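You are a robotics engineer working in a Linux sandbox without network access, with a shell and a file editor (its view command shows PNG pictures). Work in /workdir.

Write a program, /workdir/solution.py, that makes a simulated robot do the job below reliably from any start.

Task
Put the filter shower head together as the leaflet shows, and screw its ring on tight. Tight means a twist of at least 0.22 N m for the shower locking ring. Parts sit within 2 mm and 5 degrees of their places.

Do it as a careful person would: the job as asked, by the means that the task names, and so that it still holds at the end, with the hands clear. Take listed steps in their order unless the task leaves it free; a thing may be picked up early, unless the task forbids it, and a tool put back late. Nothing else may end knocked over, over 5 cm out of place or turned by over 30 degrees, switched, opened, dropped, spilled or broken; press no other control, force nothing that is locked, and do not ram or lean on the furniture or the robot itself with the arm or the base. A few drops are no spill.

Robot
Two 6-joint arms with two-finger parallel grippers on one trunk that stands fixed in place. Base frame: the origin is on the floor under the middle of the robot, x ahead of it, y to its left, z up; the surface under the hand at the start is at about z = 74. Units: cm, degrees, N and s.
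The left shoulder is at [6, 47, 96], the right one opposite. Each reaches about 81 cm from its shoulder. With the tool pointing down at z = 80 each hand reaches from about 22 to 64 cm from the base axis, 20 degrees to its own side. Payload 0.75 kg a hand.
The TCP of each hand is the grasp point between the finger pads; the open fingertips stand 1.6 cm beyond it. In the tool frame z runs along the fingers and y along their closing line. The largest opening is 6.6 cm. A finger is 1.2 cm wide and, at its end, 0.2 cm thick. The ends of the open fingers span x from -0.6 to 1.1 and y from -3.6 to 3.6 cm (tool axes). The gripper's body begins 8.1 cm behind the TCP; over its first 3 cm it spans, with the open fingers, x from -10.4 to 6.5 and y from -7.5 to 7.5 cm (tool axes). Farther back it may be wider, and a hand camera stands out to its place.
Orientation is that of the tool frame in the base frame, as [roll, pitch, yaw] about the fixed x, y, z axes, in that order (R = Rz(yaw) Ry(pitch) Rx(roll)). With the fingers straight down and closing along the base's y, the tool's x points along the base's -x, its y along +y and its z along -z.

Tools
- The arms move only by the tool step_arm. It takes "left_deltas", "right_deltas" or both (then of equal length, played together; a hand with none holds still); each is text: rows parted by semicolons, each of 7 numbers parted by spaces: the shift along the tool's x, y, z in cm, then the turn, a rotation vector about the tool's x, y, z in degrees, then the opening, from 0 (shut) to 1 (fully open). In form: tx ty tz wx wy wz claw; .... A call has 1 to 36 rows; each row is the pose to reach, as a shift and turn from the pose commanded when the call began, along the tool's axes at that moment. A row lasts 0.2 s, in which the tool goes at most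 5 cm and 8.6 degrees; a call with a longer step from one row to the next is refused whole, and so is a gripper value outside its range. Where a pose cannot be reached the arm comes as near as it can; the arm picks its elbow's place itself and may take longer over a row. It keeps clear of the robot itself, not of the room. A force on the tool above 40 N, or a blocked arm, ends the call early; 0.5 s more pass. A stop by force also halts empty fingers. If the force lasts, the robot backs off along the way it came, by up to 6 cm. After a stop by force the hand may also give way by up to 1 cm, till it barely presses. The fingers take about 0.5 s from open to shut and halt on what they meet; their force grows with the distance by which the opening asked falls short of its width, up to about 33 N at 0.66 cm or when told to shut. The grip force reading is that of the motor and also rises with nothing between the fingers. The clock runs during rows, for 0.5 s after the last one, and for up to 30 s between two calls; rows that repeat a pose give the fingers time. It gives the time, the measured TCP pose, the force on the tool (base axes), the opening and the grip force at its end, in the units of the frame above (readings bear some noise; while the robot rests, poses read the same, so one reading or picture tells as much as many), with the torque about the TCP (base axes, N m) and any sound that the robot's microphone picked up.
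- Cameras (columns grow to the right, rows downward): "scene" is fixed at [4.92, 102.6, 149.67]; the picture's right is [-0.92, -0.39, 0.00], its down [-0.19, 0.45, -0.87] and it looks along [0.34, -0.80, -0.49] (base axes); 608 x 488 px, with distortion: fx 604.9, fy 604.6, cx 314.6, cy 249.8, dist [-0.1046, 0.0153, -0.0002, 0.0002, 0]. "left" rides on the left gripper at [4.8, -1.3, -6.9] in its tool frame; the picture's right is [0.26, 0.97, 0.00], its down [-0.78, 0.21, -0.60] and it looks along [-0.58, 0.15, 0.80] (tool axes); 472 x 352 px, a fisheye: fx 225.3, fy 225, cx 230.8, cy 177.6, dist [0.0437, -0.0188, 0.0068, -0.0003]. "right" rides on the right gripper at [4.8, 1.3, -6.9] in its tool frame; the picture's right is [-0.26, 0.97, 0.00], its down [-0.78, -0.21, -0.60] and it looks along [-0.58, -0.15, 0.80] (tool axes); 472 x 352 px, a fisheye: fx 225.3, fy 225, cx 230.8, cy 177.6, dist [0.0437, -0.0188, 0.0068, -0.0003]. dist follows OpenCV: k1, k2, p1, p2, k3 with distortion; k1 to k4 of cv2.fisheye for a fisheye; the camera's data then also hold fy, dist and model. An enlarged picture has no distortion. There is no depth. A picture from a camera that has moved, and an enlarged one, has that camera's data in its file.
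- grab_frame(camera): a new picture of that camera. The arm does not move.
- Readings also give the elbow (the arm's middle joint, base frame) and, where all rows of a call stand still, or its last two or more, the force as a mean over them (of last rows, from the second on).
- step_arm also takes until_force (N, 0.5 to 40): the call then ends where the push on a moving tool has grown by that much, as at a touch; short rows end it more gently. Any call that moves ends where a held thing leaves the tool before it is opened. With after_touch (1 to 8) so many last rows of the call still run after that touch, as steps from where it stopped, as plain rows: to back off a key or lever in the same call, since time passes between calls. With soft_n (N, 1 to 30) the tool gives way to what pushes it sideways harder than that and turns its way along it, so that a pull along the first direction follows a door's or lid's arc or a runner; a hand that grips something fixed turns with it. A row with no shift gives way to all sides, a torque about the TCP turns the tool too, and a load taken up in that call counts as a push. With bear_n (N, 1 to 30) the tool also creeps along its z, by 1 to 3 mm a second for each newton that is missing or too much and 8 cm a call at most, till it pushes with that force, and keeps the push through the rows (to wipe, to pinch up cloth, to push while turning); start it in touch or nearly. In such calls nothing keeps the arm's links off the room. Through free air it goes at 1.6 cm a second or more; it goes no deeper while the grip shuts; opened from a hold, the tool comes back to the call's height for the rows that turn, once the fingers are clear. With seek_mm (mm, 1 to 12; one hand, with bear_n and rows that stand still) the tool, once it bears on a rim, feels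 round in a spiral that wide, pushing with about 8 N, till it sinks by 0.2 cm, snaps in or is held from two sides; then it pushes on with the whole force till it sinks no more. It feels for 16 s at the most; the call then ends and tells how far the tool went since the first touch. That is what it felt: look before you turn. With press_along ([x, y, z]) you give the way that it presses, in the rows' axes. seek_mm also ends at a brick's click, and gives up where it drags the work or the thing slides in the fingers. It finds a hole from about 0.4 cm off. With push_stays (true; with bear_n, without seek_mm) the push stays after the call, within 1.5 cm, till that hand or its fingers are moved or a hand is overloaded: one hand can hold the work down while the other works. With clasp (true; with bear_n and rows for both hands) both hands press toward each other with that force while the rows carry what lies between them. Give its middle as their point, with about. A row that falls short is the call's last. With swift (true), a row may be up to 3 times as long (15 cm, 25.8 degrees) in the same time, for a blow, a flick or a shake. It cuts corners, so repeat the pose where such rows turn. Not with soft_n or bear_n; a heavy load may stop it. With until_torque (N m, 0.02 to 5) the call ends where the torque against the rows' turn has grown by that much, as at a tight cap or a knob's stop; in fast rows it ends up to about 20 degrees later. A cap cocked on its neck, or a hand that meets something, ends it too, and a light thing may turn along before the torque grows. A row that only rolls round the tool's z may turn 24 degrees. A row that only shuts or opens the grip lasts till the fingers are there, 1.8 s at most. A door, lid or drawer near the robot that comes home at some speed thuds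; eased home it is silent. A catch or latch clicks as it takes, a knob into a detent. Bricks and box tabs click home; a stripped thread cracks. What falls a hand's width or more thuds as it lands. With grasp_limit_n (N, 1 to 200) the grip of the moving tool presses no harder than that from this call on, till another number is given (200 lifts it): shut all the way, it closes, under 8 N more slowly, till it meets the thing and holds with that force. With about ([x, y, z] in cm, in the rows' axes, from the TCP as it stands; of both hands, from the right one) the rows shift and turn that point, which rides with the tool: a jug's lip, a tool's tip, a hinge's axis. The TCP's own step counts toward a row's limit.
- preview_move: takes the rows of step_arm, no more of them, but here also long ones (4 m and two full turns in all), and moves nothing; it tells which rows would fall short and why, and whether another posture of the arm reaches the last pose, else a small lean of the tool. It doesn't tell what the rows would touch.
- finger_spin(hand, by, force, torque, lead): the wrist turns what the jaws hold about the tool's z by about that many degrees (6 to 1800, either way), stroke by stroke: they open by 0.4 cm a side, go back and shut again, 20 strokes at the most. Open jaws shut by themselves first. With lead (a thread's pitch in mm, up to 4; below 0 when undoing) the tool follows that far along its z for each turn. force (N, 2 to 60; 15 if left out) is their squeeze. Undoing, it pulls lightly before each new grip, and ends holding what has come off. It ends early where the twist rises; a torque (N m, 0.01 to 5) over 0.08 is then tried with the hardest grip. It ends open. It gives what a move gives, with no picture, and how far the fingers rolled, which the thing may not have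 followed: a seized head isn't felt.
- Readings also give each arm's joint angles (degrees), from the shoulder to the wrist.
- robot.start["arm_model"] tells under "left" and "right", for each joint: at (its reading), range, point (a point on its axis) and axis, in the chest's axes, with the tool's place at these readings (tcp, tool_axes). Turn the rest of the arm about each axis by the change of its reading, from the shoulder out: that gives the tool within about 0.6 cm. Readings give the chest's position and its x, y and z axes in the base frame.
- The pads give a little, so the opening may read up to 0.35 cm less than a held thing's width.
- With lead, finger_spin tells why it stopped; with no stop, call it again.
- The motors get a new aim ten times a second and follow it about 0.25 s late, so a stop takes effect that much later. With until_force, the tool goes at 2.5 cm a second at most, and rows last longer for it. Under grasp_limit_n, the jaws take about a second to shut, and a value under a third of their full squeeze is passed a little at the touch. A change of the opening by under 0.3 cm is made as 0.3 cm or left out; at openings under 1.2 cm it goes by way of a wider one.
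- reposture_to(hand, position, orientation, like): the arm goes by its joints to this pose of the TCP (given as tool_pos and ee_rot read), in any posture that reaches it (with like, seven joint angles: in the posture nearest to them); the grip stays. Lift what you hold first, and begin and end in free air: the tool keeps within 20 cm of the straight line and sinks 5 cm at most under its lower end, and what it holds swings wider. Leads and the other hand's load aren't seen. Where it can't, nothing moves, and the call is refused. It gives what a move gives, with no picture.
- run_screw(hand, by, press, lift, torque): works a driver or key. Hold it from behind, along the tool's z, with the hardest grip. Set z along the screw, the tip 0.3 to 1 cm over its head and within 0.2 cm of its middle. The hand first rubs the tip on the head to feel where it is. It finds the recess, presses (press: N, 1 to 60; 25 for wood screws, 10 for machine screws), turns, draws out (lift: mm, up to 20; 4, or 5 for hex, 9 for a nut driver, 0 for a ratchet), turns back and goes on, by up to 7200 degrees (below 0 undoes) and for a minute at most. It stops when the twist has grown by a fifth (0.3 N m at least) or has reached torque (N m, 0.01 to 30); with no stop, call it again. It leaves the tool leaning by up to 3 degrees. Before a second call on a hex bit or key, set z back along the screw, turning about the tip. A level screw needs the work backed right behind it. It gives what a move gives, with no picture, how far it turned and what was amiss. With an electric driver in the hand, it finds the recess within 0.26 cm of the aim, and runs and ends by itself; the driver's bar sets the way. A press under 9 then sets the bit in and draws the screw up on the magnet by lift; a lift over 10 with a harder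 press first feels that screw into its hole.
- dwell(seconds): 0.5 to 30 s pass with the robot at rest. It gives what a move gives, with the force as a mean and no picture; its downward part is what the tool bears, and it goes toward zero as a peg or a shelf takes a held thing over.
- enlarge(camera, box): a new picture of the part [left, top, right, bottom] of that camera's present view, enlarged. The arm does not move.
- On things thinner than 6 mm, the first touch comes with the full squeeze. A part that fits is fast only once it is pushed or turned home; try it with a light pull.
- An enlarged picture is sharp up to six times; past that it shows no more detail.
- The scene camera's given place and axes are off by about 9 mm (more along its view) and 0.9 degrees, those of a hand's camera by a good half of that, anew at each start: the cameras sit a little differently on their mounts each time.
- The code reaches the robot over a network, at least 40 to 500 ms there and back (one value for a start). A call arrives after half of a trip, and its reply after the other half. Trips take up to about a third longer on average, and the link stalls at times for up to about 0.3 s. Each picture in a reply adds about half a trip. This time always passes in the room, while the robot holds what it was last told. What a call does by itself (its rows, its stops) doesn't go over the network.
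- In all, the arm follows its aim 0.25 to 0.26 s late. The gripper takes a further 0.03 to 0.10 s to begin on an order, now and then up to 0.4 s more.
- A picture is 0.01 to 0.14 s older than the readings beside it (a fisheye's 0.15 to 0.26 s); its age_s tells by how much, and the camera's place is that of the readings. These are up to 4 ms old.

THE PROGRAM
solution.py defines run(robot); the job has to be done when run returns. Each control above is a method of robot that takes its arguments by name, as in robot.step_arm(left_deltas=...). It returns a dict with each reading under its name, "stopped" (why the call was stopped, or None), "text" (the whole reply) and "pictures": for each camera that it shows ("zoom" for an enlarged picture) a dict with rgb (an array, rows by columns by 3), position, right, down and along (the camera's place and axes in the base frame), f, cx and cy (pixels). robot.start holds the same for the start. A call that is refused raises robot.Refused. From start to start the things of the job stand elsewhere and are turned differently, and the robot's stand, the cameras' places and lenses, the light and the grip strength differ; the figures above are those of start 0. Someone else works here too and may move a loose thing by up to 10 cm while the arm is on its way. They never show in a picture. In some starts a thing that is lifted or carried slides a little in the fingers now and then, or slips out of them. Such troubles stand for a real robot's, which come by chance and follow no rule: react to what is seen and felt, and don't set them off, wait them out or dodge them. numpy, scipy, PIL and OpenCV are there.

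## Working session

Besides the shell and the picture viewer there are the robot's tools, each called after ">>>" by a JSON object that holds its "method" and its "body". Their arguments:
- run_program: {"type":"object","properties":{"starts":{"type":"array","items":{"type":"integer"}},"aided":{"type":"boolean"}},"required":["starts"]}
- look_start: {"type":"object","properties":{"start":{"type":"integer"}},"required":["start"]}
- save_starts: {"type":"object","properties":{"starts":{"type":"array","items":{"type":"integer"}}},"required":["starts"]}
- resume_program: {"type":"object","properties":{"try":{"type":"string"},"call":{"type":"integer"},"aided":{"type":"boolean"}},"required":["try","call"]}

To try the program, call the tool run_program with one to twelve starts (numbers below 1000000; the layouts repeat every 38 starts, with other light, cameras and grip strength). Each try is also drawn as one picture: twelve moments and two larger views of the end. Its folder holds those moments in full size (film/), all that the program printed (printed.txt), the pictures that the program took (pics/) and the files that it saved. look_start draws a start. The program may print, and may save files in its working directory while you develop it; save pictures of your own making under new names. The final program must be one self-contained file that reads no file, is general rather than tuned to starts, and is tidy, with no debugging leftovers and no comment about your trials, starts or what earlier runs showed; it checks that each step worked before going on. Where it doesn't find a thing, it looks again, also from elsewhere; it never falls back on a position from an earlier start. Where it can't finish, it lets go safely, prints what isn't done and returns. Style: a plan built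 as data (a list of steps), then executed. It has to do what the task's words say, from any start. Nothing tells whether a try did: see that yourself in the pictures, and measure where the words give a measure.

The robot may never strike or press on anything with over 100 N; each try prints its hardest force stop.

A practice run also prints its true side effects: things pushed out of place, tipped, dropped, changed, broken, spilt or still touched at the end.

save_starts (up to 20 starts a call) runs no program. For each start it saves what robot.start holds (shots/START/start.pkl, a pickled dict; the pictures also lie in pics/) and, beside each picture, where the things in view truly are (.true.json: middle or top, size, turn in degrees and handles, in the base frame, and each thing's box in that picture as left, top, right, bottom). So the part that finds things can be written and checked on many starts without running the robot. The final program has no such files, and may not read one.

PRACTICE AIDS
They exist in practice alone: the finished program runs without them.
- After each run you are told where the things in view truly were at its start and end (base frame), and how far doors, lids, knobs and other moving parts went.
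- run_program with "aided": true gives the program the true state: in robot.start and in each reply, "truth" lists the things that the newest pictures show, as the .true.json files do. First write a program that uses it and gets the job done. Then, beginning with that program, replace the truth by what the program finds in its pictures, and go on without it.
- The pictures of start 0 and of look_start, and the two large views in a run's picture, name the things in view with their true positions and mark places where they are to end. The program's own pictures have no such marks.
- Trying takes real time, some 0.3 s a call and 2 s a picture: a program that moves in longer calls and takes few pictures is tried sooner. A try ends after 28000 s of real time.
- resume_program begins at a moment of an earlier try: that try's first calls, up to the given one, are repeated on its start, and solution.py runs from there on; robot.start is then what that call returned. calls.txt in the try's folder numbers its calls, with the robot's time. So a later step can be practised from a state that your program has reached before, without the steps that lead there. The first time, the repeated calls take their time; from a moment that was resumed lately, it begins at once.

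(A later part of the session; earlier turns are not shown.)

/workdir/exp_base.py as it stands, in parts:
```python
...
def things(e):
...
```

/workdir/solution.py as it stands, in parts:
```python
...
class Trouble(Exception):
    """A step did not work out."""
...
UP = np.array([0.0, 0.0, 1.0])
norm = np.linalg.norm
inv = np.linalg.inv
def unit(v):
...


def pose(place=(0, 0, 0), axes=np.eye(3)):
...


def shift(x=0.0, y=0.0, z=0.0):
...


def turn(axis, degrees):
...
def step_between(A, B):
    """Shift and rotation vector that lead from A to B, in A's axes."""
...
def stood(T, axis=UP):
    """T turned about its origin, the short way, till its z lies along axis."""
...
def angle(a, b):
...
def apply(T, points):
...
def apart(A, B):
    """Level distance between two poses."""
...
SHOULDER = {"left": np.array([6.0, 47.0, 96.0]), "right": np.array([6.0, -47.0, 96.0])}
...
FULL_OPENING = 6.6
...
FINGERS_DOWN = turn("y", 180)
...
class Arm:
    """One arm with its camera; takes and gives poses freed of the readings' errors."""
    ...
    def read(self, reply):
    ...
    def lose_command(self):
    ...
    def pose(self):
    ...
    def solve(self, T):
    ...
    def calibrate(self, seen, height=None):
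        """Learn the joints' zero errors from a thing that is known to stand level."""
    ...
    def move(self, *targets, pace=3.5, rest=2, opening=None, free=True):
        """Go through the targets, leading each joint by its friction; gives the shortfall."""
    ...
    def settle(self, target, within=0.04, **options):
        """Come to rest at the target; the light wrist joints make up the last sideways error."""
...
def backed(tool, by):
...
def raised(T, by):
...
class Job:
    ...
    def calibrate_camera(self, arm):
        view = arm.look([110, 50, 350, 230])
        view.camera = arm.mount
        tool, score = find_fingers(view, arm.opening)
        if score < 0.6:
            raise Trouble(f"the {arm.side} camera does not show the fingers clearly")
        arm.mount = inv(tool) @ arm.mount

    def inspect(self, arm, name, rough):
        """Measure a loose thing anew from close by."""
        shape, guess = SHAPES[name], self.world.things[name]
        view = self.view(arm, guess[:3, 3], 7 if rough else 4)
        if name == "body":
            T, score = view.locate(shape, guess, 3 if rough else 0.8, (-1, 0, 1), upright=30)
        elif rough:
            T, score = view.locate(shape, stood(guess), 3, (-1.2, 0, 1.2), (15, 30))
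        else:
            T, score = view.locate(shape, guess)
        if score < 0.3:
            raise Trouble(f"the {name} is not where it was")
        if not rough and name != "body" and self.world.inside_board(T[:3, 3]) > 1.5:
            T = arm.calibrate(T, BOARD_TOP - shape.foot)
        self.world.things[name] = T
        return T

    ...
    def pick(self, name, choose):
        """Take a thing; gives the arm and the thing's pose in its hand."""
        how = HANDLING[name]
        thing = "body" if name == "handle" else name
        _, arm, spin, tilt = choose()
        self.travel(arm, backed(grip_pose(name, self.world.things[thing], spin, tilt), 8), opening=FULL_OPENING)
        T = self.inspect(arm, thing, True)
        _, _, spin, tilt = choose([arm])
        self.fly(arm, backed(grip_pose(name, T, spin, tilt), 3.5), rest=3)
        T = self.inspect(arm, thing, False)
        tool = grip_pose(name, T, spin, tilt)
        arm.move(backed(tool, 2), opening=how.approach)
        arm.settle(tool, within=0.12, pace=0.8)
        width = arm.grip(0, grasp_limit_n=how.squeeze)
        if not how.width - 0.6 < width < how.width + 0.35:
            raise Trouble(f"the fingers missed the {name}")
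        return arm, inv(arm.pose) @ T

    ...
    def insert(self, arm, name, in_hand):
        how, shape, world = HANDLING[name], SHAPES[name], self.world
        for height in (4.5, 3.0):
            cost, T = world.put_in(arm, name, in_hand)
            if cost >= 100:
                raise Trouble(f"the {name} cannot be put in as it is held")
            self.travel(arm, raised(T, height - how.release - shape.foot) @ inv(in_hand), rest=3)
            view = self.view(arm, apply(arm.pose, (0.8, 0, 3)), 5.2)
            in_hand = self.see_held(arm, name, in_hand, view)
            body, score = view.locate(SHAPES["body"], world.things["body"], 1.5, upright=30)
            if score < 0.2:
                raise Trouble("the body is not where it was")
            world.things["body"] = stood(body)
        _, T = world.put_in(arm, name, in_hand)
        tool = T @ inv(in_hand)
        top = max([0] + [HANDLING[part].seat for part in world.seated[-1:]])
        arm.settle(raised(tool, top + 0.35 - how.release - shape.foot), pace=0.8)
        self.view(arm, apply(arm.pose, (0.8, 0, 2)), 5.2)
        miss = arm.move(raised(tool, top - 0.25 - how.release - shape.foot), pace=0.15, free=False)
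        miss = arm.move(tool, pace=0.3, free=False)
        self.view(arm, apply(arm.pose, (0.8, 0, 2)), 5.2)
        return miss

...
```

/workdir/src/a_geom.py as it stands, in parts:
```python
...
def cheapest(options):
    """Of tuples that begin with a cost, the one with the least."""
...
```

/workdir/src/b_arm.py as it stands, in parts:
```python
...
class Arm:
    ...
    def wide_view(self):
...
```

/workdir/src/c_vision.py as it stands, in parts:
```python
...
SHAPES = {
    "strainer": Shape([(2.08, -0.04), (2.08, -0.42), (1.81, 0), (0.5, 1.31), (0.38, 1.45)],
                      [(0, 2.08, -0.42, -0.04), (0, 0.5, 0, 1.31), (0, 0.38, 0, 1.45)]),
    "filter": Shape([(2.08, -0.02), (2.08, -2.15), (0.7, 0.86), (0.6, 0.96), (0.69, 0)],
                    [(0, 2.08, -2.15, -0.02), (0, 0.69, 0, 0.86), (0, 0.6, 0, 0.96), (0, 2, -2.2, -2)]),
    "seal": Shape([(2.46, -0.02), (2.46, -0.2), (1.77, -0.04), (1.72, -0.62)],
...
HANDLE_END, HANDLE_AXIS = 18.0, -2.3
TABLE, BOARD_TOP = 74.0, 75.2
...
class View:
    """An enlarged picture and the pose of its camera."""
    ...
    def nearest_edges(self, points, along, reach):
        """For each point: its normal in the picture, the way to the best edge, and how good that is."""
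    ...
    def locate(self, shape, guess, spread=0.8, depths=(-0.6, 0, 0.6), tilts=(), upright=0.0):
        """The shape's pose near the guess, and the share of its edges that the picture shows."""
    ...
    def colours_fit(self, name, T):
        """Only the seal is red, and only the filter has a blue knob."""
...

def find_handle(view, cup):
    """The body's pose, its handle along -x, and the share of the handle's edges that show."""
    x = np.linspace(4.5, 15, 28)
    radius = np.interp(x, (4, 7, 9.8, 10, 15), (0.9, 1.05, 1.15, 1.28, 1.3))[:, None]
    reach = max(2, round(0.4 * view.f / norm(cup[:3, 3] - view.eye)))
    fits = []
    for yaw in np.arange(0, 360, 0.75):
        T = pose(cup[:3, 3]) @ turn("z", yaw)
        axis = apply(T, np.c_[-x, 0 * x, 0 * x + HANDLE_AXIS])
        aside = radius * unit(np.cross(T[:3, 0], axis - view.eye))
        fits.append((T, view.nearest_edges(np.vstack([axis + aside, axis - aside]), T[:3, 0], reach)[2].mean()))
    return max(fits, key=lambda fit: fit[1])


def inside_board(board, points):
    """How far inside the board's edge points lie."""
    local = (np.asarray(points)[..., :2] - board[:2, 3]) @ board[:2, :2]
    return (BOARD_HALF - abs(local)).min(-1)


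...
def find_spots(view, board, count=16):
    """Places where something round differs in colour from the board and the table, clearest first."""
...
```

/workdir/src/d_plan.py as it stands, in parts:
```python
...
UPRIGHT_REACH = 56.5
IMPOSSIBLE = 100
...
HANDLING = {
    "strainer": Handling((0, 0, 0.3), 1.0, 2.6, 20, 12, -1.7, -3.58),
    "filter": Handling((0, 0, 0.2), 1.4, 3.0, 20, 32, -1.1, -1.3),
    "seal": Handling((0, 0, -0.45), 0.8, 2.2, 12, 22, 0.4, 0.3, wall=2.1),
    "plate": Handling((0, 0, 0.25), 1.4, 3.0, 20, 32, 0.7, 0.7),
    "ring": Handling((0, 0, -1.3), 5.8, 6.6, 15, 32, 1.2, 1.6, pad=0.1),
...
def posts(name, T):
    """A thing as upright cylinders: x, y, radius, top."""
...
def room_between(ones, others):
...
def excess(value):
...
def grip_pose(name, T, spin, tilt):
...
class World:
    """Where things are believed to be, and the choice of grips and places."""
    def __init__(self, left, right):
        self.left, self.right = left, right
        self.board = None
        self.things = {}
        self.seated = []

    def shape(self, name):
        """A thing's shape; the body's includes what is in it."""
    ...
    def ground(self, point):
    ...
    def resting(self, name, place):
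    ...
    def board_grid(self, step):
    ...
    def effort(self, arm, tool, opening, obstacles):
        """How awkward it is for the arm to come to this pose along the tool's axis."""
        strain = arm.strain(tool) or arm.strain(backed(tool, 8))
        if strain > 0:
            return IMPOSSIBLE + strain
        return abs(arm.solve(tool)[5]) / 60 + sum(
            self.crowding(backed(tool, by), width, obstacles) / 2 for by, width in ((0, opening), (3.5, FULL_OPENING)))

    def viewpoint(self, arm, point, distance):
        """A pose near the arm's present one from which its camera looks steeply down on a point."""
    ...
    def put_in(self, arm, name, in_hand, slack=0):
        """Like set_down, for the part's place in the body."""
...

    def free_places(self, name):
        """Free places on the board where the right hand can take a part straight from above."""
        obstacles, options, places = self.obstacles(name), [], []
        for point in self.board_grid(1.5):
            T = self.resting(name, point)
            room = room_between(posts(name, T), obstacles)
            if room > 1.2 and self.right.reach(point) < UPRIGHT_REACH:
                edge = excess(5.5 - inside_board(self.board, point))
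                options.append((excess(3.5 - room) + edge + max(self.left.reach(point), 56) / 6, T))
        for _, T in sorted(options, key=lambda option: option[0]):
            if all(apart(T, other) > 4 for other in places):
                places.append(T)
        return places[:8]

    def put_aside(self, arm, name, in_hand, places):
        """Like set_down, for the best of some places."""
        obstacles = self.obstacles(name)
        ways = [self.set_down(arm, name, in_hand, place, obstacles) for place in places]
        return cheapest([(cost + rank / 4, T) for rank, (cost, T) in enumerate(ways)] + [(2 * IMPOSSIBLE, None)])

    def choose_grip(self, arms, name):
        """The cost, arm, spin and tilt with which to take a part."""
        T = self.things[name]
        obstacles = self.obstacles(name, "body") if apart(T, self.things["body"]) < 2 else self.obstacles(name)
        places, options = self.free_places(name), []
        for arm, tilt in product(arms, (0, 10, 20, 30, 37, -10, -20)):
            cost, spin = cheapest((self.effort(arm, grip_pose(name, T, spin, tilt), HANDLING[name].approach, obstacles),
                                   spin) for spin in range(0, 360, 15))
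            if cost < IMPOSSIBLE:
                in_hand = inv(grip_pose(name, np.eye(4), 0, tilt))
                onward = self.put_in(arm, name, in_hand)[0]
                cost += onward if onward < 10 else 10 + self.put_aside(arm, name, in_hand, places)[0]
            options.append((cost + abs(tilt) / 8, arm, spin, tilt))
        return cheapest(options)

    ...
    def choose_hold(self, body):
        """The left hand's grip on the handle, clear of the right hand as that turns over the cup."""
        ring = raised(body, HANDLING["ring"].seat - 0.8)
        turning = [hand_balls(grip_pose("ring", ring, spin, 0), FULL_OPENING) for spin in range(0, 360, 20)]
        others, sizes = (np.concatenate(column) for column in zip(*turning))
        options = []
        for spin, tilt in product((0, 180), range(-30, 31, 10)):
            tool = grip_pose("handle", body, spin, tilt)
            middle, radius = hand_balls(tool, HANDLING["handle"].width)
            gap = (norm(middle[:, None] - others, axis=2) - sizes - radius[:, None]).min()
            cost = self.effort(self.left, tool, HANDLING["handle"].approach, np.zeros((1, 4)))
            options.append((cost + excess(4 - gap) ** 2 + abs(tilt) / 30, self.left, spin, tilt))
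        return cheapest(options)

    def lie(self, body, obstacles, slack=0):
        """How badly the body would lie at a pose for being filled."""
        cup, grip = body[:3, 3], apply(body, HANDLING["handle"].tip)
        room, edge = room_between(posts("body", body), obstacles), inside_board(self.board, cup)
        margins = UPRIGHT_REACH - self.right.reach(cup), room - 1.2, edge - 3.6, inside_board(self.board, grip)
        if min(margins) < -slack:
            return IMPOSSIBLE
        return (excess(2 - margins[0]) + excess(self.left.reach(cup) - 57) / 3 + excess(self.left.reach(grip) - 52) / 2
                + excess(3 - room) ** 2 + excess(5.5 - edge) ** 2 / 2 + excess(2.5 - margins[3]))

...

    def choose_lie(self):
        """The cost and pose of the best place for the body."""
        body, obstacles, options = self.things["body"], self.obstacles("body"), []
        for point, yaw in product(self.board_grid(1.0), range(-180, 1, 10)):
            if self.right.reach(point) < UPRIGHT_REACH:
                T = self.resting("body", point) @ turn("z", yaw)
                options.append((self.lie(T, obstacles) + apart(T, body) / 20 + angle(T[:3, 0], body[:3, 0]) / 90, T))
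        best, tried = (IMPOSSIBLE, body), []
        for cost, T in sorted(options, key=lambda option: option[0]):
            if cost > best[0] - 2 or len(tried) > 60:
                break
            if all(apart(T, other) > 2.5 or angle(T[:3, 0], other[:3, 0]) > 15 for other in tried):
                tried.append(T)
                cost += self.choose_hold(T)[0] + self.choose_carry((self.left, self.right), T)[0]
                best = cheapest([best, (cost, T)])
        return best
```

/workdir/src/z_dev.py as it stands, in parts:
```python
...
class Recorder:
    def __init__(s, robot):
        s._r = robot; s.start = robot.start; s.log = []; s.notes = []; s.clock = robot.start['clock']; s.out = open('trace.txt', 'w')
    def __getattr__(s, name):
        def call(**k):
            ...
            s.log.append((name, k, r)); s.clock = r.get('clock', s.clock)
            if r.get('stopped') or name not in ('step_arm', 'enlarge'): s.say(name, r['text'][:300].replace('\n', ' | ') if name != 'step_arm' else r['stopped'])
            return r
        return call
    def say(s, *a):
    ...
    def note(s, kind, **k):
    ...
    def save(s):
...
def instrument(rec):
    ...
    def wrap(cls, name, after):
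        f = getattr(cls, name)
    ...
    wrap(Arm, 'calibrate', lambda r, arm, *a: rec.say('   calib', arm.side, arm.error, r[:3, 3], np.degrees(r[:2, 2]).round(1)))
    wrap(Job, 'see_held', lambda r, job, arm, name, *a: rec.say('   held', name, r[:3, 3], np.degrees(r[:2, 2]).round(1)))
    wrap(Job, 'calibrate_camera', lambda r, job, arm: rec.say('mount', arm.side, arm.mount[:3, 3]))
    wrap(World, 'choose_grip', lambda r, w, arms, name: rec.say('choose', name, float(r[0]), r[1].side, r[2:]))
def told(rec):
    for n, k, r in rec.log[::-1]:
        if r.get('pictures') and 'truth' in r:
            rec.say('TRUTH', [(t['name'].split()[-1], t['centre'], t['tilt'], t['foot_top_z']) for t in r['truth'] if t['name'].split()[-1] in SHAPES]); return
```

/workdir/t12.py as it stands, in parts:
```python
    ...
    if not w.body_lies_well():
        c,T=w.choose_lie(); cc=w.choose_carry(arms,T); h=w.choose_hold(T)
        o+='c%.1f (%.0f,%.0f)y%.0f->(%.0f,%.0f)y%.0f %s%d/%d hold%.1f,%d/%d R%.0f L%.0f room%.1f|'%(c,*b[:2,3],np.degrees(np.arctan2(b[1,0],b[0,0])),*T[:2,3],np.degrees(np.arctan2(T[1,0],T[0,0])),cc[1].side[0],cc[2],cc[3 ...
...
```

```bash
cd /workdir && python3 - <<'E'
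p='src/c_vision.py'; s=open(p).read()
a=s.index('def find_handle('); b=s.index('def inside_board(')
s=s[:a]+'''def handle_edges(T, eye):
    """Points on the silhouette of the body's handle, which lies along -x, and their directions."""
    x = np.linspace(4.5, 15, 40)
    radius = np.interp(x, (4, 7, 9.8, 10, 15), (0.9, 1.05, 1.15, 1.28, 1.3))
    axis = apply(T, np.c_[-x, 0 * x, 0 * x + HANDLE_AXIS])
    aside = radius[:, None] * unit(np.cross(T[:3, 0], axis - eye))
    return np.vstack([axis + aside, axis - aside]), np.tile(T[:3, 0], (2 * len(x), 1))


def find_handle(view, cup):
    """The body's pose with the way that its handle points, and how well that fits."""
    reach = max(2, round(0.4 * view.f / norm(cup[:3, 3] - view.eye)))
    poses = [pose(cup[:3, 3]) @ turn("z", yaw) for yaw in np.arange(0, 360, 0.75)]
    return max(((T, view.nearest_edges(*handle_edges(T, view.eye), reach)[2].mean()) for T in poses),
               key=lambda fit: fit[1])


'''+s[b:]
open(p,'w').write(s)

p='src/d_plan.py'; s=open(p).read()
s=s.replace('''        self.seated = []
''','''        self.seated = []
        self.kept_free = None
''')
s=s.replace('''        return abs(arm.solve(tool)[5]) / 60 + sum(
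''','''        spin = arm.solve(tool)[5]
        return abs(spin) / 80 + abs(spin - arm.joints[5]) / 240 + sum(
''')
a=s.index('    def free_places('); b=s.index('    def put_aside(')
s=s[:a]+'''    def free_places(self, name):
        """Free places on the board from which the right hand can take a part and put it in."""
        obstacles, options, places = self.obstacles(name), [], []
        if self.kept_free is not None:
            obstacles = np.vstack([obstacles, posts("body", self.kept_free)])
        for point in self.board_grid(1.5):
            T = self.resting(name, point)
            room, stretch = room_between(posts(name, T), obstacles), self.right.reach(point) - UPRIGHT_REACH
            if room > 1.8 and stretch < HANDLING[name].tilt / 5:
                edge = excess(5.5 - inside_board(self.board, point))
                options.append((excess(3.5 - room) + edge + excess(stretch) / 3 + self.left.reach(point) / 8, T))
        for _, T in sorted(options, key=lambda option: option[0]):
            if all(apart(T, other) > 4 for other in places):
                places.append(T)
        return places[:8]

'''+s[b:]
s=s.replace('''                onward = self.put_in(arm, name, in_hand)[0]
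''','''                onward = self.put_in(arm, name, in_hand)[0] if self.kept_free is None else IMPOSSIBLE
''')
s=s.replace('excess(4 - gap) ** 2','excess(3.2 - gap) ** 2')
a=s.index('    def lie('); b=s.index('    def choose_lie(')
s=s[:a]+'''    def lie(self, body, slack=0):
        """How badly the body would lie at a pose for being filled."""
        cup, grip = body[:3, 3], apply(body, HANDLING["handle"].tip)
        stretch = self.right.reach(cup) - UPRIGHT_REACH
        cup_inside, grip_inside = inside_board(self.board, [cup, grip])
        if max(stretch, 3.6 - cup_inside, -grip_inside) > slack:
            return IMPOSSIBLE
        return (excess(stretch + 2) + excess(self.left.reach(cup) - 57) / 3 + excess(self.left.reach(grip) - 52) / 2
                + excess(5.5 - cup_inside) ** 2 / 2 + excess(2.5 - grip_inside))

    def body_lies_well(self):
        body = self.things["body"]
        return self.lie(body, 1) < IMPOSSIBLE and self.choose_hold(body)[0] < 8

    def rooms(self, body):
        """How far each loose part is from the body at a pose."""
        outline = posts("body", body)
        return {name: room_between(outline, posts(name, T)) for name, T in self.things.items() if name != "body"}

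    def in_the_way(self, body):
        return [name for name, room in self.rooms(body).items() if room < 1.4]

    def choose_carry(self, arms, target):
        """The grip with which to carry the body to a pose."""
        obstacles = self.obstacles("body", *self.in_the_way(target))
        return cheapest((sum(self.effort(arm, grip_pose("body", T, spin, tilt), HANDLING["body"].approach, obstacles)
                             for T in (self.things["body"], target)) + abs(tilt) / 20, arm, spin, tilt)
                        for arm, spin, tilt in product(arms, (0, 180), range(-30, 31, 10)))

'''+s[b:]
a=s.index('        body, obstacles, options = self.things["body"]'); b=s.index('        best, tried')
s=s[:a]+'''        body, options = self.things["body"], []
        points = self.board_grid(1.0)
        for point, yaw in product(points[self.right.reach(points) < UPRIGHT_REACH], range(-180, 1, 10)):
            T = self.resting("body", point) @ turn("z", yaw)
            cost = self.lie(T) + apart(T, body) / 20 + angle(T[:3, 0], body[:3, 0]) / 90
            if cost < IMPOSSIBLE:
                options.append((cost + sum(4 if room < 1.4 else excess(3 - room) ** 2
                                           for room in self.rooms(T).values()), T))
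'''+s[b:]
s=s.replace("if cost > best[0] - 2 or","if cost > best[0] - 1 or")
open(p,'w').write(s)
E
cat > src/e_job.py <<'E'
# ----------------------------------------------------------------- the job

TRAVEL_HEIGHT = 87.0
PARKING = (28, 36, 98)
FINGER_CHECKS = ((42, 19, 104), (34, 26, 100), (46, 28, 96))
STATIONS = (((30, 16, 110), (46, 0)), ((40, 20, 104), (55, 6)), ((26, 24, 104), (33, 14)), ((30, 12, 108), (44, -10)))


def own_side(arm, point):
    """A point that is given for the left arm, mirrored for the right one."""
    return np.array(point) * (1, np.sign(SHOULDER[arm.side][1]), 1)


def station(arm, place, target):
    """The hand at a place, turned so that its camera overlooks a target on the table."""
    place, target = own_side(arm, place), own_side(arm, (*target, BOARD_TOP))
    return stood(pose(place) @ turn("z", -15 * np.sign(place[1])) @ FINGERS_DOWN, unit(target - place))


@dataclass
class Load:
    arm: Arm
    name: str
    in_hand: np.ndarray


class Job:
    def __init__(self, robot):
        self.robot = robot
        self.arms = [Arm(robot, side) for side in ("left", "right")]
        self.left, self.right = self.arms
        self.world = World(*self.arms)
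        self.load = None
        self.holder = None
        self.tight = False

    # -- moving about

    def fly(self, arm, target, **options):
        """Go to the target over the top of everything."""
        here, way = arm.pose, []
        if apart(here, target) > 3 or norm(step_between(here, target)[3:]) > 20:
            way = [raised(T, TRAVEL_HEIGHT - T[2, 3]) for T in (here, target) if T[2, 3] < TRAVEL_HEIGHT - 0.5]
        arm.move(*way, target, **options)

    def park(self, arm):
        parked = pose(own_side(arm, PARKING)) @ FINGERS_DOWN
        if arm is not self.holder and apart(arm.pose, parked) > 5:
            self.fly(arm, parked)

    def travel(self, arm, target, **options):
        """Like fly, with the other hand out of the way."""
        self.park(self.left if arm is self.right else self.right)
        self.fly(arm, target, **options)

    # -- looking

    def measure(self, view, name, guess, spread):
        """A thing's pose near a guess, and how well it fits."""
        shape = self.world.shape(name)
        if name == "body":
            T, score = view.locate(shape, stood(guess), spread, (-1, 0, 1), upright=30)
            return stood(T), score
        T, score = view.locate(shape, stood(guess), spread, (-1, 0, 1), (15, 30))
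        return T, score * view.colours_fit(name, T)

    def lose(self, name, why):
        self.world.things.pop(name, None)
        return Trouble(why)

    def inspect(self, arm, name, spread):
        """Measure a thing anew from close by."""
        world, guess = self.world, self.world.things[name]
        view = arm.view(guess[:3, 3], 3.4 + spread)
        if name != "body":
            view.cover.append((world.shape("body"), world.things["body"]))
        T, score = self.measure(view, name, guess, spread)
        if score < 0.35:
            raise self.lose(name, f"the {name} is not where it was")
        world.things[name] = T
        return T

    def inspect_body(self, arm):
        """Look the body over from above, cup and handle."""
        world = self.world
        self.travel(arm, world.viewpoint(arm, apply(world.things["body"], (-4, 0, 0)), 14), opening=FULL_OPENING)
        cup = self.inspect(arm, "body", 3)
        world.things["body"], score = find_handle(arm.view(apply(cup, (-6, 0, HANDLE_AXIS)), 14), cup)
        if score < 0.25:
            raise self.lose("body", "the body's handle does not show")

    def missing(self):
        known = [*self.world.things, *self.world.seated] + ([self.load.name] if self.load else [])
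        return [name for name in SHAPES if name not in known]

    def identify(self, arm, wide, spot):
        """See whether one of the missing things lies where the wide view shows a spot."""
        world, fits = self.world, []

        def above(height):
            return spot + (wide.eye - spot) * (height - spot[2]) / (wide.eye - spot)[2]

        if room_between(np.r_[above(BOARD_TOP + 1.5)[:2], 0][None], world.obstacles()) < 1:
            return
        view = arm.view(above(BOARD_TOP + 1.5), 6)
        for name in self.missing():
            guess = world.resting(name, above(world.ground(spot) - SHAPES[name].foot / 2))
            T, score = self.measure(view, name, guess, 2.5)
            if score > 0.4 and abs(T[2, 3] - world.resting(name, T[:3, 3])[2, 3]) < 1.6:
                T, handle = find_handle(wide, T) if name == "body" else (T, 1)
                fits += [(-score, name, T)] * (handle > 0.3)
        if fits:
            _, name, world.things[name] = cheapest(fits)

    def look_in_cup(self, arm, name):
        """Look whether a part lies in or on the cup, and note it as seated if it is home."""
        world, how = self.world, HANDLING[name]
        body, shape = world.things["body"], world.shape("body")
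        self.travel(arm, world.viewpoint(arm, body[:3, 3], 7), rest=3, opening=FULL_OPENING)
        view = arm.view(body[:3, 3], 5)
        view.cover = [(shape, body)]
        T, score = view.locate(SHAPES[name], raised(body, how.seat), 2, (-3, -2, -1, 0, 1), (12, 25))
        if score > 0.35 and view.colours_fit(name, T):
            if apart(T, body) < 0.8 and abs(T[2, 3] - body[2, 3] - how.seat) < 0.7 and angle(T[:3, 2], UP) < 4:
                world.seated.append(name)
            else:
                world.things[name] = T

    # -- handling

    def choose(self, choice, arms, name):
        cost, arm, spin, tilt = choice(arms)
        if cost >= IMPOSSIBLE:
            raise self.lose(name, f"no hand can get at the {name}")
        return arm, spin, tilt

    def close_on(self, arm, name, tool):
        how = HANDLING[name]
        arm.move(backed(tool, 2.5), opening=how.approach)
        if norm(arm.settle(tool, within=0.12, pace=0.8)) > 0.6:
            raise Trouble(f"the fingers do not get down around the {name}")
        if not -0.45 < arm.grip(0, grasp_limit_n=how.squeeze) - how.width < 0.35:
            raise Trouble(f"the fingers missed the {name}")

    def take_part(self, name):
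        world = self.world
        arm, spin, tilt = self.choose(lambda arms: world.choose_grip(arms, name), self.arms, name)
        self.travel(arm, backed(grip_pose(name, world.things[name], spin, tilt), 8), opening=FULL_OPENING)
        T = self.inspect(arm, name, 3)
        _, spin, tilt = self.choose(lambda arms: world.choose_grip(arms, name), [arm], name)
        self.fly(arm, backed(grip_pose(name, T, spin, tilt), 3.5), rest=3)
        T = self.inspect(arm, name, 1)
        level = BOARD_TOP - SHAPES[name].foot
        if inside_board(world.board, T[:3, 3]) > 2 and abs(T[2, 3] - level) < 1.2 and angle(T[:3, 2], UP) < 5:
            T = arm.calibrate(T, level)
        self.close_on(arm, name, grip_pose(name, T, spin, tilt))
        self.load = Load(arm, name, inv(arm.pose) @ T)
        del world.things[name]

    def take_handle(self, grip, choice):
        """Grip the body by its handle; gives the arm."""
        world = self.world
        arm, _, _ = self.choose(choice, self.arms, "body")
        self.inspect_body(arm)
        _, spin, tilt = self.choose(choice, [arm], "body")
        self.fly(arm, backed(grip_pose(grip, world.things["body"], spin, tilt), 6), rest=3)
        view = arm.view(apply(world.things["body"], HANDLING[grip].tip), 9)
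        body, score = view.snap(lambda T: handle_edges(T, view.eye), world.things["body"], (24, 16, 10, 6, 6),
                                np.array([5, 5, 1e6, 1e6, 1e6, 1e6]))
        if score < 0.25:
            raise self.lose("body", "the body is not where it was")
        world.things["body"] = body
        self.close_on(arm, grip, grip_pose(grip, body, spin, tilt))
        return arm

    def see_load(self):
        """Measure how the part sits in the hand; gives the view."""
        arm, name = self.load.arm, self.load.name
        view = arm.view(apply(arm.pose @ self.load.in_hand, (0, 0, -1)), 5.4)
        T, score = view.locate(SHAPES[name], arm.pose @ self.load.in_hand, 1.0, (-0.5, 0, 0.5), (10, 20))
        if score < 0.3:
            raise Trouble(f"the {name} does not show in the hand")
        view.cover.append((SHAPES[name], T))
        self.load.in_hand = inv(arm.pose) @ T
        return view

    def let_go(self, arm):
        arm.grip(min(arm.opening + 0.9, FULL_OPENING))
        if self.load and self.load.arm is arm:
            self.load = None
        if self.holder is arm:
            self.holder = None
        if arm.pose[2, 3] < TRAVEL_HEIGHT - 1:
            arm.move(raised(arm.pose, 3), pace=1.2, rest=0, free=False)
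        arm.move(raised(arm.pose, max(TRAVEL_HEIGHT - arm.pose[2, 3], 1)), opening=FULL_OPENING)

    def put_down(self):
        """Set the load down on the board."""
        world, load = self.world, self.load
        arm, name = load.arm, load.name
        if name == "body":
            T = world.kept_free if world.kept_free is not None else world.things["body"]
            self.travel(arm, raised(T, 2.5) @ inv(load.in_hand))
        else:
            cost, T = world.put_aside(arm, name, load.in_hand, world.free_places(name))
            if cost >= IMPOSSIBLE:
                raise Trouble(f"there is no place to set the {name} down")
            self.travel(arm, raised(T, 2.5) @ inv(load.in_hand), rest=3)
            self.see_load()
            T = pose(T[:3, 3], stood(arm.pose @ load.in_hand)[:3, :3])
        arm.move(T @ inv(load.in_hand), pace=0.5, rest=3, free=False)
        world.things[name] = T
        self.let_go(arm)

    def insert(self):
        """Lower the held part into the cup; tells whether that can be done as it is held."""
        world, load = self.world, self.load
        arm, name = load.arm, load.name
        how, foot = HANDLING[name], SHAPES[name].foot
        top = max([0] + [HANDLING[part].seat for part in world.seated])
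        for height, spread in ((4.2, 2.5), (2.8, 0.8), (0.35, 0)):
            cost, T = world.put_in(arm, name, load.in_hand, slack=6)
            if cost >= IMPOSSIBLE:
                return False
            tool = T @ inv(load.in_hand)
            over = raised(tool, top + height - foot - how.release)
            if spread:
                self.travel(arm, over, rest=3)
                world.things["body"], score = self.measure(self.see_load(), "body", world.things["body"], spread)
                if score < 0.25:
                    raise self.lose("body", "the body is not where it was")
        arm.settle(over, pace=0.8)
        for target, pace in ((raised(tool, excess(top - 0.9 - foot - how.release)), 0.15), (tool, 0.3)):
            if arm.move(target, pace=pace, free=False)[2] < -0.6 and name != "ring":
                raise Trouble(f"the {name} does not go in")
        return True

    # -- the steps; each does nothing if it is done already

    def find_board(self):
        """Calibrate both cameras on the fingers, and both arms on the board."""
        if self.world.board is not None:
            return
        seen = []
        for arm in sorted(self.arms, key=lambda arm: abs(arm.pose[1, 3])):
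            for place in FINGER_CHECKS:
                self.fly(arm, pose(own_side(arm, place)) @ FINGERS_DOWN, opening=FULL_OPENING)
                if arm.calibrate_camera():
                    break
            else:
                raise Trouble(f"the {arm.side} camera does not show the fingers clearly")
        for arm in self.arms:
            for place, target in STATIONS:
                self.fly(arm, station(arm, place, target))
                board, score = find_board(arm.wide_view())
                if score > 0.65:
                    break
            else:
                raise Trouble("the work board is not in sight")
            seen.append(arm.calibrate(board, BOARD_TOP))
        middle = np.mean(seen, axis=0)[:2, 3]
        ahead = np.mean([arm.calibrate(board, BOARD_TOP, middle) for arm, board in zip(self.arms, seen)], axis=0)[:2, 0]
        self.world.board = shift(*middle, BOARD_TOP) @ turn("z", np.degrees(np.arctan2(ahead[1], ahead[0])))

    def find_things(self):
        """Look for whatever is missing, from one place after another."""
        free = [arm for arm in self.arms[::-1] if not (self.load and self.load.arm is arm)]
        for (place, target), arm in product(STATIONS, free):
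            if not self.missing():
                return
            if self.load:
                self.park(self.load.arm)
            self.fly(arm, station(arm, place, target))
            wide = arm.wide_view()
            for spot in find_spots(wide, self.world.board):
                if self.missing():
                    self.identify(arm, wide, spot)
        if "body" in self.world.things and len(self.missing()) == 1 and not self.load:
            self.look_in_cup(self.right, self.missing()[0])
        if self.missing():
            raise Trouble("not found: " + ", ".join(self.missing()))

    def lay_body(self):
        """Lay the body where the right hand can turn the ring while the left one holds the handle."""
        world = self.world
        if self.load and self.load.name == "body":
            self.put_down()
        if self.tight or world.body_lies_well():
            world.kept_free = None
            return
        if self.load:
            self.put_down()
        cost, target = world.choose_lie()
        if cost >= IMPOSSIBLE:
            raise Trouble("the body cannot be brought within reach of both hands")
        world.kept_free = target
        for name in world.in_the_way(target):
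            self.take_part(name)
            self.put_down()
        arm = self.take_handle("body", lambda arms: world.choose_carry(arms, target))
        self.load = Load(arm, "body", inv(arm.pose) @ world.things["body"])
        self.put_down()
        world.kept_free = None
        self.inspect_body(arm)
        if not world.body_lies_well():
            raise Trouble("the body did not come to lie where it should")

    def fit(self, name):
        """Put a part into the cup, by way of another grip if need be."""
        for _ in range(3):
            if name in self.world.seated:
                return
            if self.load and self.load.name != name:
                self.put_down()
            if not self.load:
                self.take_part(name)
            arm = self.load.arm
            if self.insert():
                self.let_go(arm)
                self.look_in_cup(arm, name)
                if name not in self.world.seated:
                    raise Trouble(f"the {name} is not seated")
            else:
                self.put_down()
        if name not in self.world.seated:
            raise Trouble(f"no grip on the {name} lets it be put in")

    def screw_ring(self):
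        """Hold the handle with the left hand and turn the ring with the right one till it is tight."""
        world, arm = self.world, self.right
        if self.tight:
            return
        self.holder = self.take_handle("handle", lambda arms: world.choose_hold(world.things["body"]))
        spin = cheapest((abs(arm.solve(grip_pose("ring", world.things["body"], spin, 0))[5]), spin)
                        for spin in range(0, 360, 10))[1]
        for height, spread in ((7, 3), (3.5, 1)):
            tool = grip_pose("ring", raised(world.things["body"], HANDLING["ring"].seat), spin, 0) @ shift(0.1)
            self.fly(arm, backed(tool, height), rest=3, opening=FULL_OPENING)
            self.inspect(arm, "body", spread)
        tool = grip_pose("ring", raised(world.things["body"], HANDLING["ring"].seat), spin, 0) @ shift(0.1)
        self.close_on(arm, "ring", raised(tool, 0.3))
        for i in range(4):
            reply = self.robot.finger_spin(hand="right", by=720, force=15, torque=0.35, lead=1.5)
            arm.read(reply)
            arm.view(world.things["body"][:3, 3], 5)
        arm.lose_command()
        self.tight = True

    def clear_hands(self):
        for arm in self.arms[::-1]:
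            if arm.pose[2, 3] < TRAVEL_HEIGHT + 2:
                self.let_go(arm)
        for arm in self.arms[::-1]:
            self.park(arm)

    # -- after trouble

    def recover(self):
        """Bring both hands up, and forget a load that has left the fingers."""
        for arm in self.arms[::-1]:
            if self.load and self.load.arm is arm:
                if abs(arm.grip(0) - HANDLING[self.load.name].width) < 0.5:
                    arm.move(raised(arm.pose, excess(TRAVEL_HEIGHT + 1 - arm.pose[2, 3])), pace=1.5)
                    continue
                self.world.things.pop(self.load.name, None)
            elif arm.pose[2, 3] > TRAVEL_HEIGHT + 2:
                continue
            self.let_go(arm)


# ---------------------------------------------------------------- the plan

PLAN = [
    ("find the work board", Job.find_board),
    ("find the body and the parts", Job.find_things),
    ("lay the body within reach", Job.lay_body),
    ("put the strainer in", Job.fit, "strainer"),
    ("put the filter in", Job.fit, "filter"),
    ("put the seal in", Job.fit, "seal"),
    ("put the spray plate on", Job.fit, "plate"),
    ("put the locking ring on", Job.fit, "ring"),
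    ("screw the ring tight", Job.screw_ring),
    ("take the hands clear", Job.clear_hands),
]
TRIES = 5


def run(robot):
    job = Job(robot)
    failures = [0] * len(PLAN)
    while max(failures) < TRIES:
        index = 0
        try:
            if any(failures):
                job.recover()
            for index, (_, action, *arguments) in enumerate(PLAN):
                action(job, *arguments)
            return
        except (Trouble, robot.Refused) as trouble:
            failures[index] += 1
            print(f"Could not {PLAN[index][0]}: {trouble}")
E
python3 - <<'E'
p='/workdir/src/z_dev.py'; s=open(p).read()
a=s.index("    wrap(Job, 'see_held'"); b=s.index('def told(')
s=s[:a]+'''    wrap(Job, 'see_load', lambda r, job: rec.say('   held', job.load.name, job.load.in_hand[:3, 3], np.degrees(job.load.in_hand[:2, 2]).round(1)))
    wrap(Arm, 'calibrate_camera', lambda r, arm: rec.say('mount', arm.side, r, arm.mount[:3, 3]))
    wrap(Job, 'choose', lambda r, job, c, arms, name: rec.say('choose', name, r[0].side, r[1:]))
    wrap(World, 'choose_lie', lambda r, w: rec.say('LIE', float(r[0]), r[1][:3, 3], float(np.degrees(np.arctan2(r[1][1, 0], r[1][0, 0]))), w.in_the_way(r[1])))
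    wrap(Job, 'look_in_cup', lambda r, job, arm, name: (rec.say('SEAT', name, name in job.world.seated), told(rec)))
    wrap(Job, 'put_down', lambda r, job: rec.say('PUTDOWN'))
    wrap(Job, 'find_things', lambda r, job: rec.say('FOUND', {k: T[:3, 3].round(1).tolist() for k, T in job.world.things.items()}))
    def gw(name, after):
        f = globals()[name]
        def g(*a, **k):
            r = f(*a, **k); after(r, *a, **k); return r
        globals()[name] = g
    gw('find_handle', lambda r, v, cup: (rec.say('   handle', float(r[1]), float(np.degrees(np.arctan2(r[0][1, 0], r[0][0, 0])))), rec.note('handle', pic=v.pic, camera=v.camera, T=r[0], q=r[1], free=np.packbits(v.free), cover=[])))
    gw('find_board', lambda r, v: rec.say('   board', float(r[1]), r[0][:3, 3], np.degrees(r[0][:2, 2]).round(1)))
    gw('find_spots', lambda r, v, b: rec.note('spots', pic=v.pic, camera=v.camera, board=b, spots=r, free=np.packbits(v.free), cover=[]))
    f0 = View.snap
    def snap(v, e, T, reaches, *a):
        r = f0(v, e, T, reaches, *a)
        if reaches[0] == 24: rec.say('   hsnap', float(r[1]), r[0][:3, 3] - T[:3, 3])
        return r
    View.snap = snap
    def tr(s, why): Exception.__init__(s, why); rec.say('TROUBLE', why)
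    Trouble.__init__ = tr
'''+s[b:]
s=s.replace("if r.get('pictures') and 'truth' in r:","if r.get('pictures') and r.get('truth'):")
s=s.replace("[(t['name'].split()[-1], t['centre'], t['tilt'], t['foot_top_z']) for t in r['truth'] if t['name'].split()[-1] in SHAPES]","' '.join('%s%s/%s/%s' % (t['name'].split()[-1][:2], t['centre'][:2], t['tilt'], t['foot_top_z'][1]) for t in r['truth'] if t['name'].split()[-1] in SHAPES)")
s=s.replace("s._r = robot;","s._r = robot; s.Refused = robot.Refused;").replace("r['text'][:300].replace('\\n', ' | ')","r['text'][:420].replace('\\n', ' | ')")
s+='''_run = run
def run(robot):
    rec = Recorder(robot); instrument(rec)
    try: _run(rec)
    except Exception: print(traceback.format_exc()[-700:])
    rec.save()
'''
open(p,'w').write(s)
E
sed -i 's/w.choose_carry(arms,T); h=/w.choose_carry(arms,T); blk=w.in_the_way(T); h=/; s/^        w.things\[.body.\]=T$/        w.kept_free=T\n        for n in blk:\n            c,a,sp,ti=w.choose_grip(arms,n); c2,P=w.put_aside(a,n,inv(grip_pose(n,np.eye(4),0,ti)),w.free_places(n)); w.things[n]=P; o+="%s%s%d>(%.0f,%.0f):%.0f "%(n[:2],a.side[0],ti,*P[:2,3],c)\n        w.things["body"]=T; w.kept_free=None/' t12.py; python3 t12.py; cat src/[a-z]_*.py > solution.py
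```

```text
 0 c9.4 (47,7)y-63->(38,-3)y-90 l0/0 hold2.4,180/-30 R55 L59 room-3.6|rir0>(46,-8):11 1.4s stR20:13 fiL10:2 seR0:1 plR0:1 riR0:1 2.5s
 1 c8.3 (41,9)y-63->(34,-0)y-90 l0/0 hold2.3,180/-30 R55 L55 room-4.0|rir0>(38,-7):11 2.4s stL10:2 fiL0:0 seR0:1 plR0:1 riR0:1 3.6s
 2 0.0s stR10:2 fiL10:2 seR0:0 plR0:1 riR0:1 1.6s
 3 c14.7 (53,0)y-66->(43,-7)y-100 l0/10 hold2.4,180/-30 R55 L65 room-3.1|rir0>(54,-19):11 1.1s stR10:2 fiL30:4 seR0:1 plR0:1 riR0:0 2.0s
 4 c6.7 (38,13)y52->(32,-3)y-80 l0/0 hold2.3,180/-30 R51 L57 room5.4|3.2s stL10:2 fiR20:3 seR0:1 plR0:0 riR0:0 4.6s
 5 c4.0 (36,11)y-84->(33,0)y-80 l0/0 hold2.3,180/-30 R54 L54 room3.5|1.3s stL10:2 fiL0:0 seR0:1 plR0:1 riR10:2 2.5s
 6 c9.6 (46,8)y-15->(37,-3)y-80 l0/0 hold2.4,180/-30 R54 L59 room-2.0|rir0>(46,-6):10 1.7s stR0:0 fiL20:3 seR0:0 plR0:1 riR0:0 3.1s
 7 c9.2 (47,11)y-66->(37,-2)y-90 l0/0 hold2.4,180/-30 R54 L58 room-1.6|ril10>(45,1):12 0.7s stR0:1 fiL10:2 seR0:1 plR10:2 riL10:2 1.7s
 8 c8.5 (41,14)y-63->(33,0)y-90 l0/0 hold2.2,180/-30 R54 L54 room-2.9|ril0>(42,4):10 1.0s stR0:0 fiR0:0 seL0:1 plR0:1 riL0:0 2.2s
 9 c5.5 (48,15)y5->(36,-2)y-80 l0/0 hold2.4,180/-30 R54 L57 room3.9|0.5s stR0:0 fiL0:0 seL0:1 plR10:2 riL0:0 1.4s
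10 c5.2 (43,8)y2->(31,-2)y-80 l0/0 hold2.2,180/-30 R52 L55 room2.9|1.8s stR0:1 fiR20:3 seR0:2 plL0:0 riR0:1 3.3s
11 c5.0 (31,7)y-100->(26,4)y-100 l0/0 hold1.9,180/-30 R55 L47 room2.5|2.3s stL0:1 fiL0:1 seL10:2 plR0:1 riR0:1 3.9s
12 c6.4 (49,7)y3->(31,2)y-100 l0/0 hold2.0,180/-30 R55 L51 room2.3|1.6s stR0:0 fiL0:1 seR10:2 plR0:0 riR0:1 3.2s
13 c5.2 (28,15)y115->(28,2)y-150 l180/0 hold1.9,180/-30 R54 L50 room3.9|2.6s stR0:1 fiL10:2 seR0:1 plR0:1 riR0:0 4.3s
14 c12.5 (51,4)y-64->(43,-7)y-80 l0/10 hold2.7,180/-30 R55 L65 room-2.9|rir0>(50,-11):11 1.0s stR0:1 fiL20:3 seR20:3 plR0:1 riR0:1 1.9s
15 c9.6 (46,4)y-61->(40,-4)y-70 l0/0 hold2.7,180/-30 R55 L61 room-4.9|rir0>(38,-13):11 1.8s stL30:15 fiR0:0 seR0:1 plR0:0 riR0:0 2.9s
16 c7.2 (46,1)y-65->(36,1)y-90 l0/0 hold2.2,180/-30 R56 L55 room2.6|1.2s stR10:2 fiL0:0 seR10:2 plR0:0 riR0:1 2.4s
17 c4.2 (35,5)y-63->(28,4)y-90 l0/0 hold2.0,180/-30 R55 L49 room2.8|2.0s stL-10:2 fiL0:0 seL0:1 plR0:1 riL0:0 3.8s
18 c5.5 (46,3)y16->(33,0)y-80 l0/0 hold2.1,180/-30 R55 L54 room5.0|2.2s stR0:0 fiR0:0 seR0:0 plR0:0 riR0:0 3.7s
19 c4.8 (46,1)y-62->(36,-1)y-80 l0/0 hold2.3,180/-30 R55 L56 room3.1|1.1s stR0:1 fiL10:2 seL10:2 plR0:2 riR0:1 2.3s
```

>>> {"method": "run_program", "body": {"starts": [2,5,0,18], "aided": true}}

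```text
start 2: the program ran to its end; ended at 23 s after 29 calls; force stops 0; side effects: none; picture: runs/013_start2/film.png
truly, at the start (base frame, cm): hand shower body middle [35.4, 5.7, 77.5], turned -89.0 degrees; mesh strainer middle [49.9, -2.5, 76.1], turned -82.0 degrees; bead filter middle [51.0, 7.8, 76.8], turned -169.0 degrees; shower seal middle [32.1, -20.7, 75.6], turned 95.0 degrees; spray plate middle [31.7, -29.0, 75.2], turned 19.0 degrees; shower locking ring middle [34.8, -12.3, 76.2], turned -89.0 degrees; green work board middle [41.2, -4.7, 74.6], turned -89.0 degrees; shower head leaflet middle [68.6, 1.8, 87.3], turned -90.0 degrees
truly, at the end (base frame, cm): hand shower body middle [35.4, 5.7, 77.5], turned -89.0 degrees; mesh strainer middle [49.9, -2.5, 76.1], turned -82.0 degrees; bead filter middle [51.0, 7.8, 76.8], turned -169.0 degrees; shower seal middle [32.1, -20.7, 75.6], turned 95.0 degrees; spray plate middle [31.7, -29.0, 75.2], turned 19.0 degrees; shower locking ring middle [34.8, -12.3, 76.2], turned -89.0 degrees; green work board middle [41.2, -4.7, 74.6], turned -89.0 degrees
Traceback (most recent call last):
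  File "solution.py", line 1341, in run
    try: _run(rec)
         ~~~~^^^^^
  File "solution.py", line 1258, in run
    action(job, *arguments)
    ~~~~~~^^^^^^^^^^^^^^^^^
  File "solution.py", line 1138, in find_things
    self.identify(arm, wide, spot)
    ~~~~~~~~~~~~~^^^^^^^^^^^^^^^^^
  File "solution.py", line 972, in identify
    fits += [(-score, name, T)] * (handle > 0.3)
            ~~~~~~~~~~~~~~~~~~~~^~~~~~~~~~~~~~~~
TypeError: can't multiply sequence by non-int of type 'numpy.bool'

start 5: the program ran to its end; ended at 43 s after 30 calls; force stops 0; side effects: none; picture: runs/013_start5/film.png
truly, at the start (base frame, cm): hand shower body middle [35.7, 18.5, 77.5], turned -84.0 degrees; mesh strainer middle [51.3, 7.7, 76.1], turned -174.0 degrees; bead filter middle [49.4, 22.0, 76.8], turned 169.0 degrees; shower seal middle [29.0, -21.2, 74.4], turned -73.0 degrees; spray plate middle [35.4, -8.5, 76.1], turned 166.0 degrees; shower locking ring middle [45.2, -2.9, 76.2], turned -79.0 degrees; green work board middle [39.8, 7.5, 74.6], turned -86.0 degrees; shower head leaflet middle [69.0, 5.2, 87.3], turned -94.0 degrees; boat funnel middle [39.5, 68.5, 76.2], turned -90.0 degrees
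truly, at the end (base frame, cm): hand shower body middle [35.7, 18.5, 77.5], turned -84.0 degrees; mesh strainer middle [51.3, 7.7, 76.1], turned -174.0 degrees; bead filter middle [49.4, 22.0, 76.8], turned 169.0 degrees; shower seal middle [29.0, -21.2, 74.4], turned -73.0 degrees; spray plate middle [35.4, -8.5, 76.1], turned 166.0 degrees; shower locking ring middle [45.2, -2.9, 76.2], turned -79.0 degrees; green work board middle [39.8, 7.5, 74.6], turned -86.0 degrees; shower head leaflet middle [69.0, 5.2, 87.3], turned -94.0 degrees; boat funnel middle [39.5, 68.5, 76.2], turned -90.0 degrees
Could not find the work board: the right camera does not show the fingers clearly
Could not find the work board: the right camera does not show the fingers clearly
Could not find the work board: the right camera does not show the fingers clearly
Could not find the work board: the right camera does not show the fingers clearly
Could not find the work board: the right camera does not show the fingers clearly

start 0: the program ran to its end; ended at 47 s after 37 calls; force stops 0; side effects: none; picture: runs/013_start0/film.png
truly, at the start (base frame, cm): hand shower body middle [43.3, 13.3, 77.5], turned -63.0 degrees; mesh strainer middle [59.3, -11.5, 76.1], turned -22.0 degrees; bead filter middle [59.1, 15.2, 76.8], turned 38.0 degrees; shower seal middle [48.7, -16.4, 75.2], turned 2.0 degrees; spray plate middle [31.0, 2.7, 75.8], turned 147.0 degrees; shower locking ring middle [39.4, -1.2, 76.2], turned -88.0 degrees; green work board middle [45.7, 6.5, 74.6], turned -88.0 degrees
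truly, at the end (base frame, cm): hand shower body middle [43.3, 13.3, 77.5], turned -63.0 degrees; mesh strainer middle [59.3, -11.5, 76.1], turned -22.0 degrees; bead filter middle [59.1, 15.2, 76.8], turned 38.0 degrees; shower seal middle [48.7, -16.4, 75.2], turned 2.0 degrees; spray plate middle [31.0, 2.7, 75.8], turned 147.0 degrees; shower locking ring middle [39.4, -1.2, 76.2], turned -88.0 degrees; green work board middle [45.7, 6.5, 74.6], turned -88.0 degrees
Traceback (most recent call last):
  File "solution.py", line 1341, in run
    try: _run(rec)
         ~~~~^^^^^
  File "solution.py", line 1258, in run
    action(job, *arguments)
    ~~~~~~^^^^^^^^^^^^^^^^^
  File "solution.py", line 1138, in find_things
    self.identify(arm, wide, spot)
    ~~~~~~~~~~~~~^^^^^^^^^^^^^^^^^
  File "solution.py", line 972, in identify
    fits += [(-score, name, T)] * (handle > 0.3)
            ~~~~~~~~~~~~~~~~~~~~^~~~~~~~~~~~~~~~
TypeError: can't multiply sequence by non-int of type 'numpy.bool'

start 18: the program ran to its end; ended at 19 s after 20 calls; force stops 0; side effects: none; picture: runs/013_start18/film.png
truly, at the start (base frame, cm): hand shower body middle [38.5, 1.4, 77.5], turned 16.0 degrees; mesh strainer middle [31.1, -21.4, 76.1], turned 96.0 degrees; bead filter middle [49.2, -10.7, 76.8], turned 122.0 degrees; shower seal middle [52.6, -19.2, 75.6], turned 143.0 degrees; spray plate middle [38.3, -28.2, 74.9], turned -117.0 degrees; shower locking ring middle [35.0, -10.2, 76.2], turned -90.0 degrees; green work board middle [41.4, -2.7, 74.6], turned -90.0 degrees; shower head leaflet middle [70.4, -1.3, 87.3], turned -95.0 degrees
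truly, at the end (base frame, cm): hand shower body middle [38.5, 1.4, 77.5], turned 16.0 degrees; mesh strainer middle [31.1, -21.4, 76.1], turned 96.0 degrees; bead filter middle [49.2, -10.7, 76.8], turned 122.0 degrees; shower seal middle [52.6, -19.2, 75.6], turned 143.0 degrees; spray plate middle [38.3, -28.2, 74.9], turned -117.0 degrees; shower locking ring middle [35.0, -10.2, 76.2], turned -90.0 degrees; green work board middle [41.4, -2.7, 74.6], turned -90.0 degrees
Traceback (most recent call last):
  File "solution.py", line 1341, in run
    try: _run(rec)
         ~~~~^^^^^
  File "solution.py", line 1258, in run
    action(job, *arguments)
    ~~~~~~^^^^^^^^^^^^^^^^^
  File "solution.py", line 1138, in find_things
    self.identify(arm, wide, spot)
    ~~~~~~~~~~~~~^^^^^^^^^^^^^^^^^
  File "solution.py", line 972, in identify
    fits += [(-score, name, T)] * (handle > 0.3)
            ~~~~~~~~~~~~~~~~~~~~^~~~~~~~~~~~~~~~
TypeError: can't multiply sequence by non-int of type 'numpy.bool'
```

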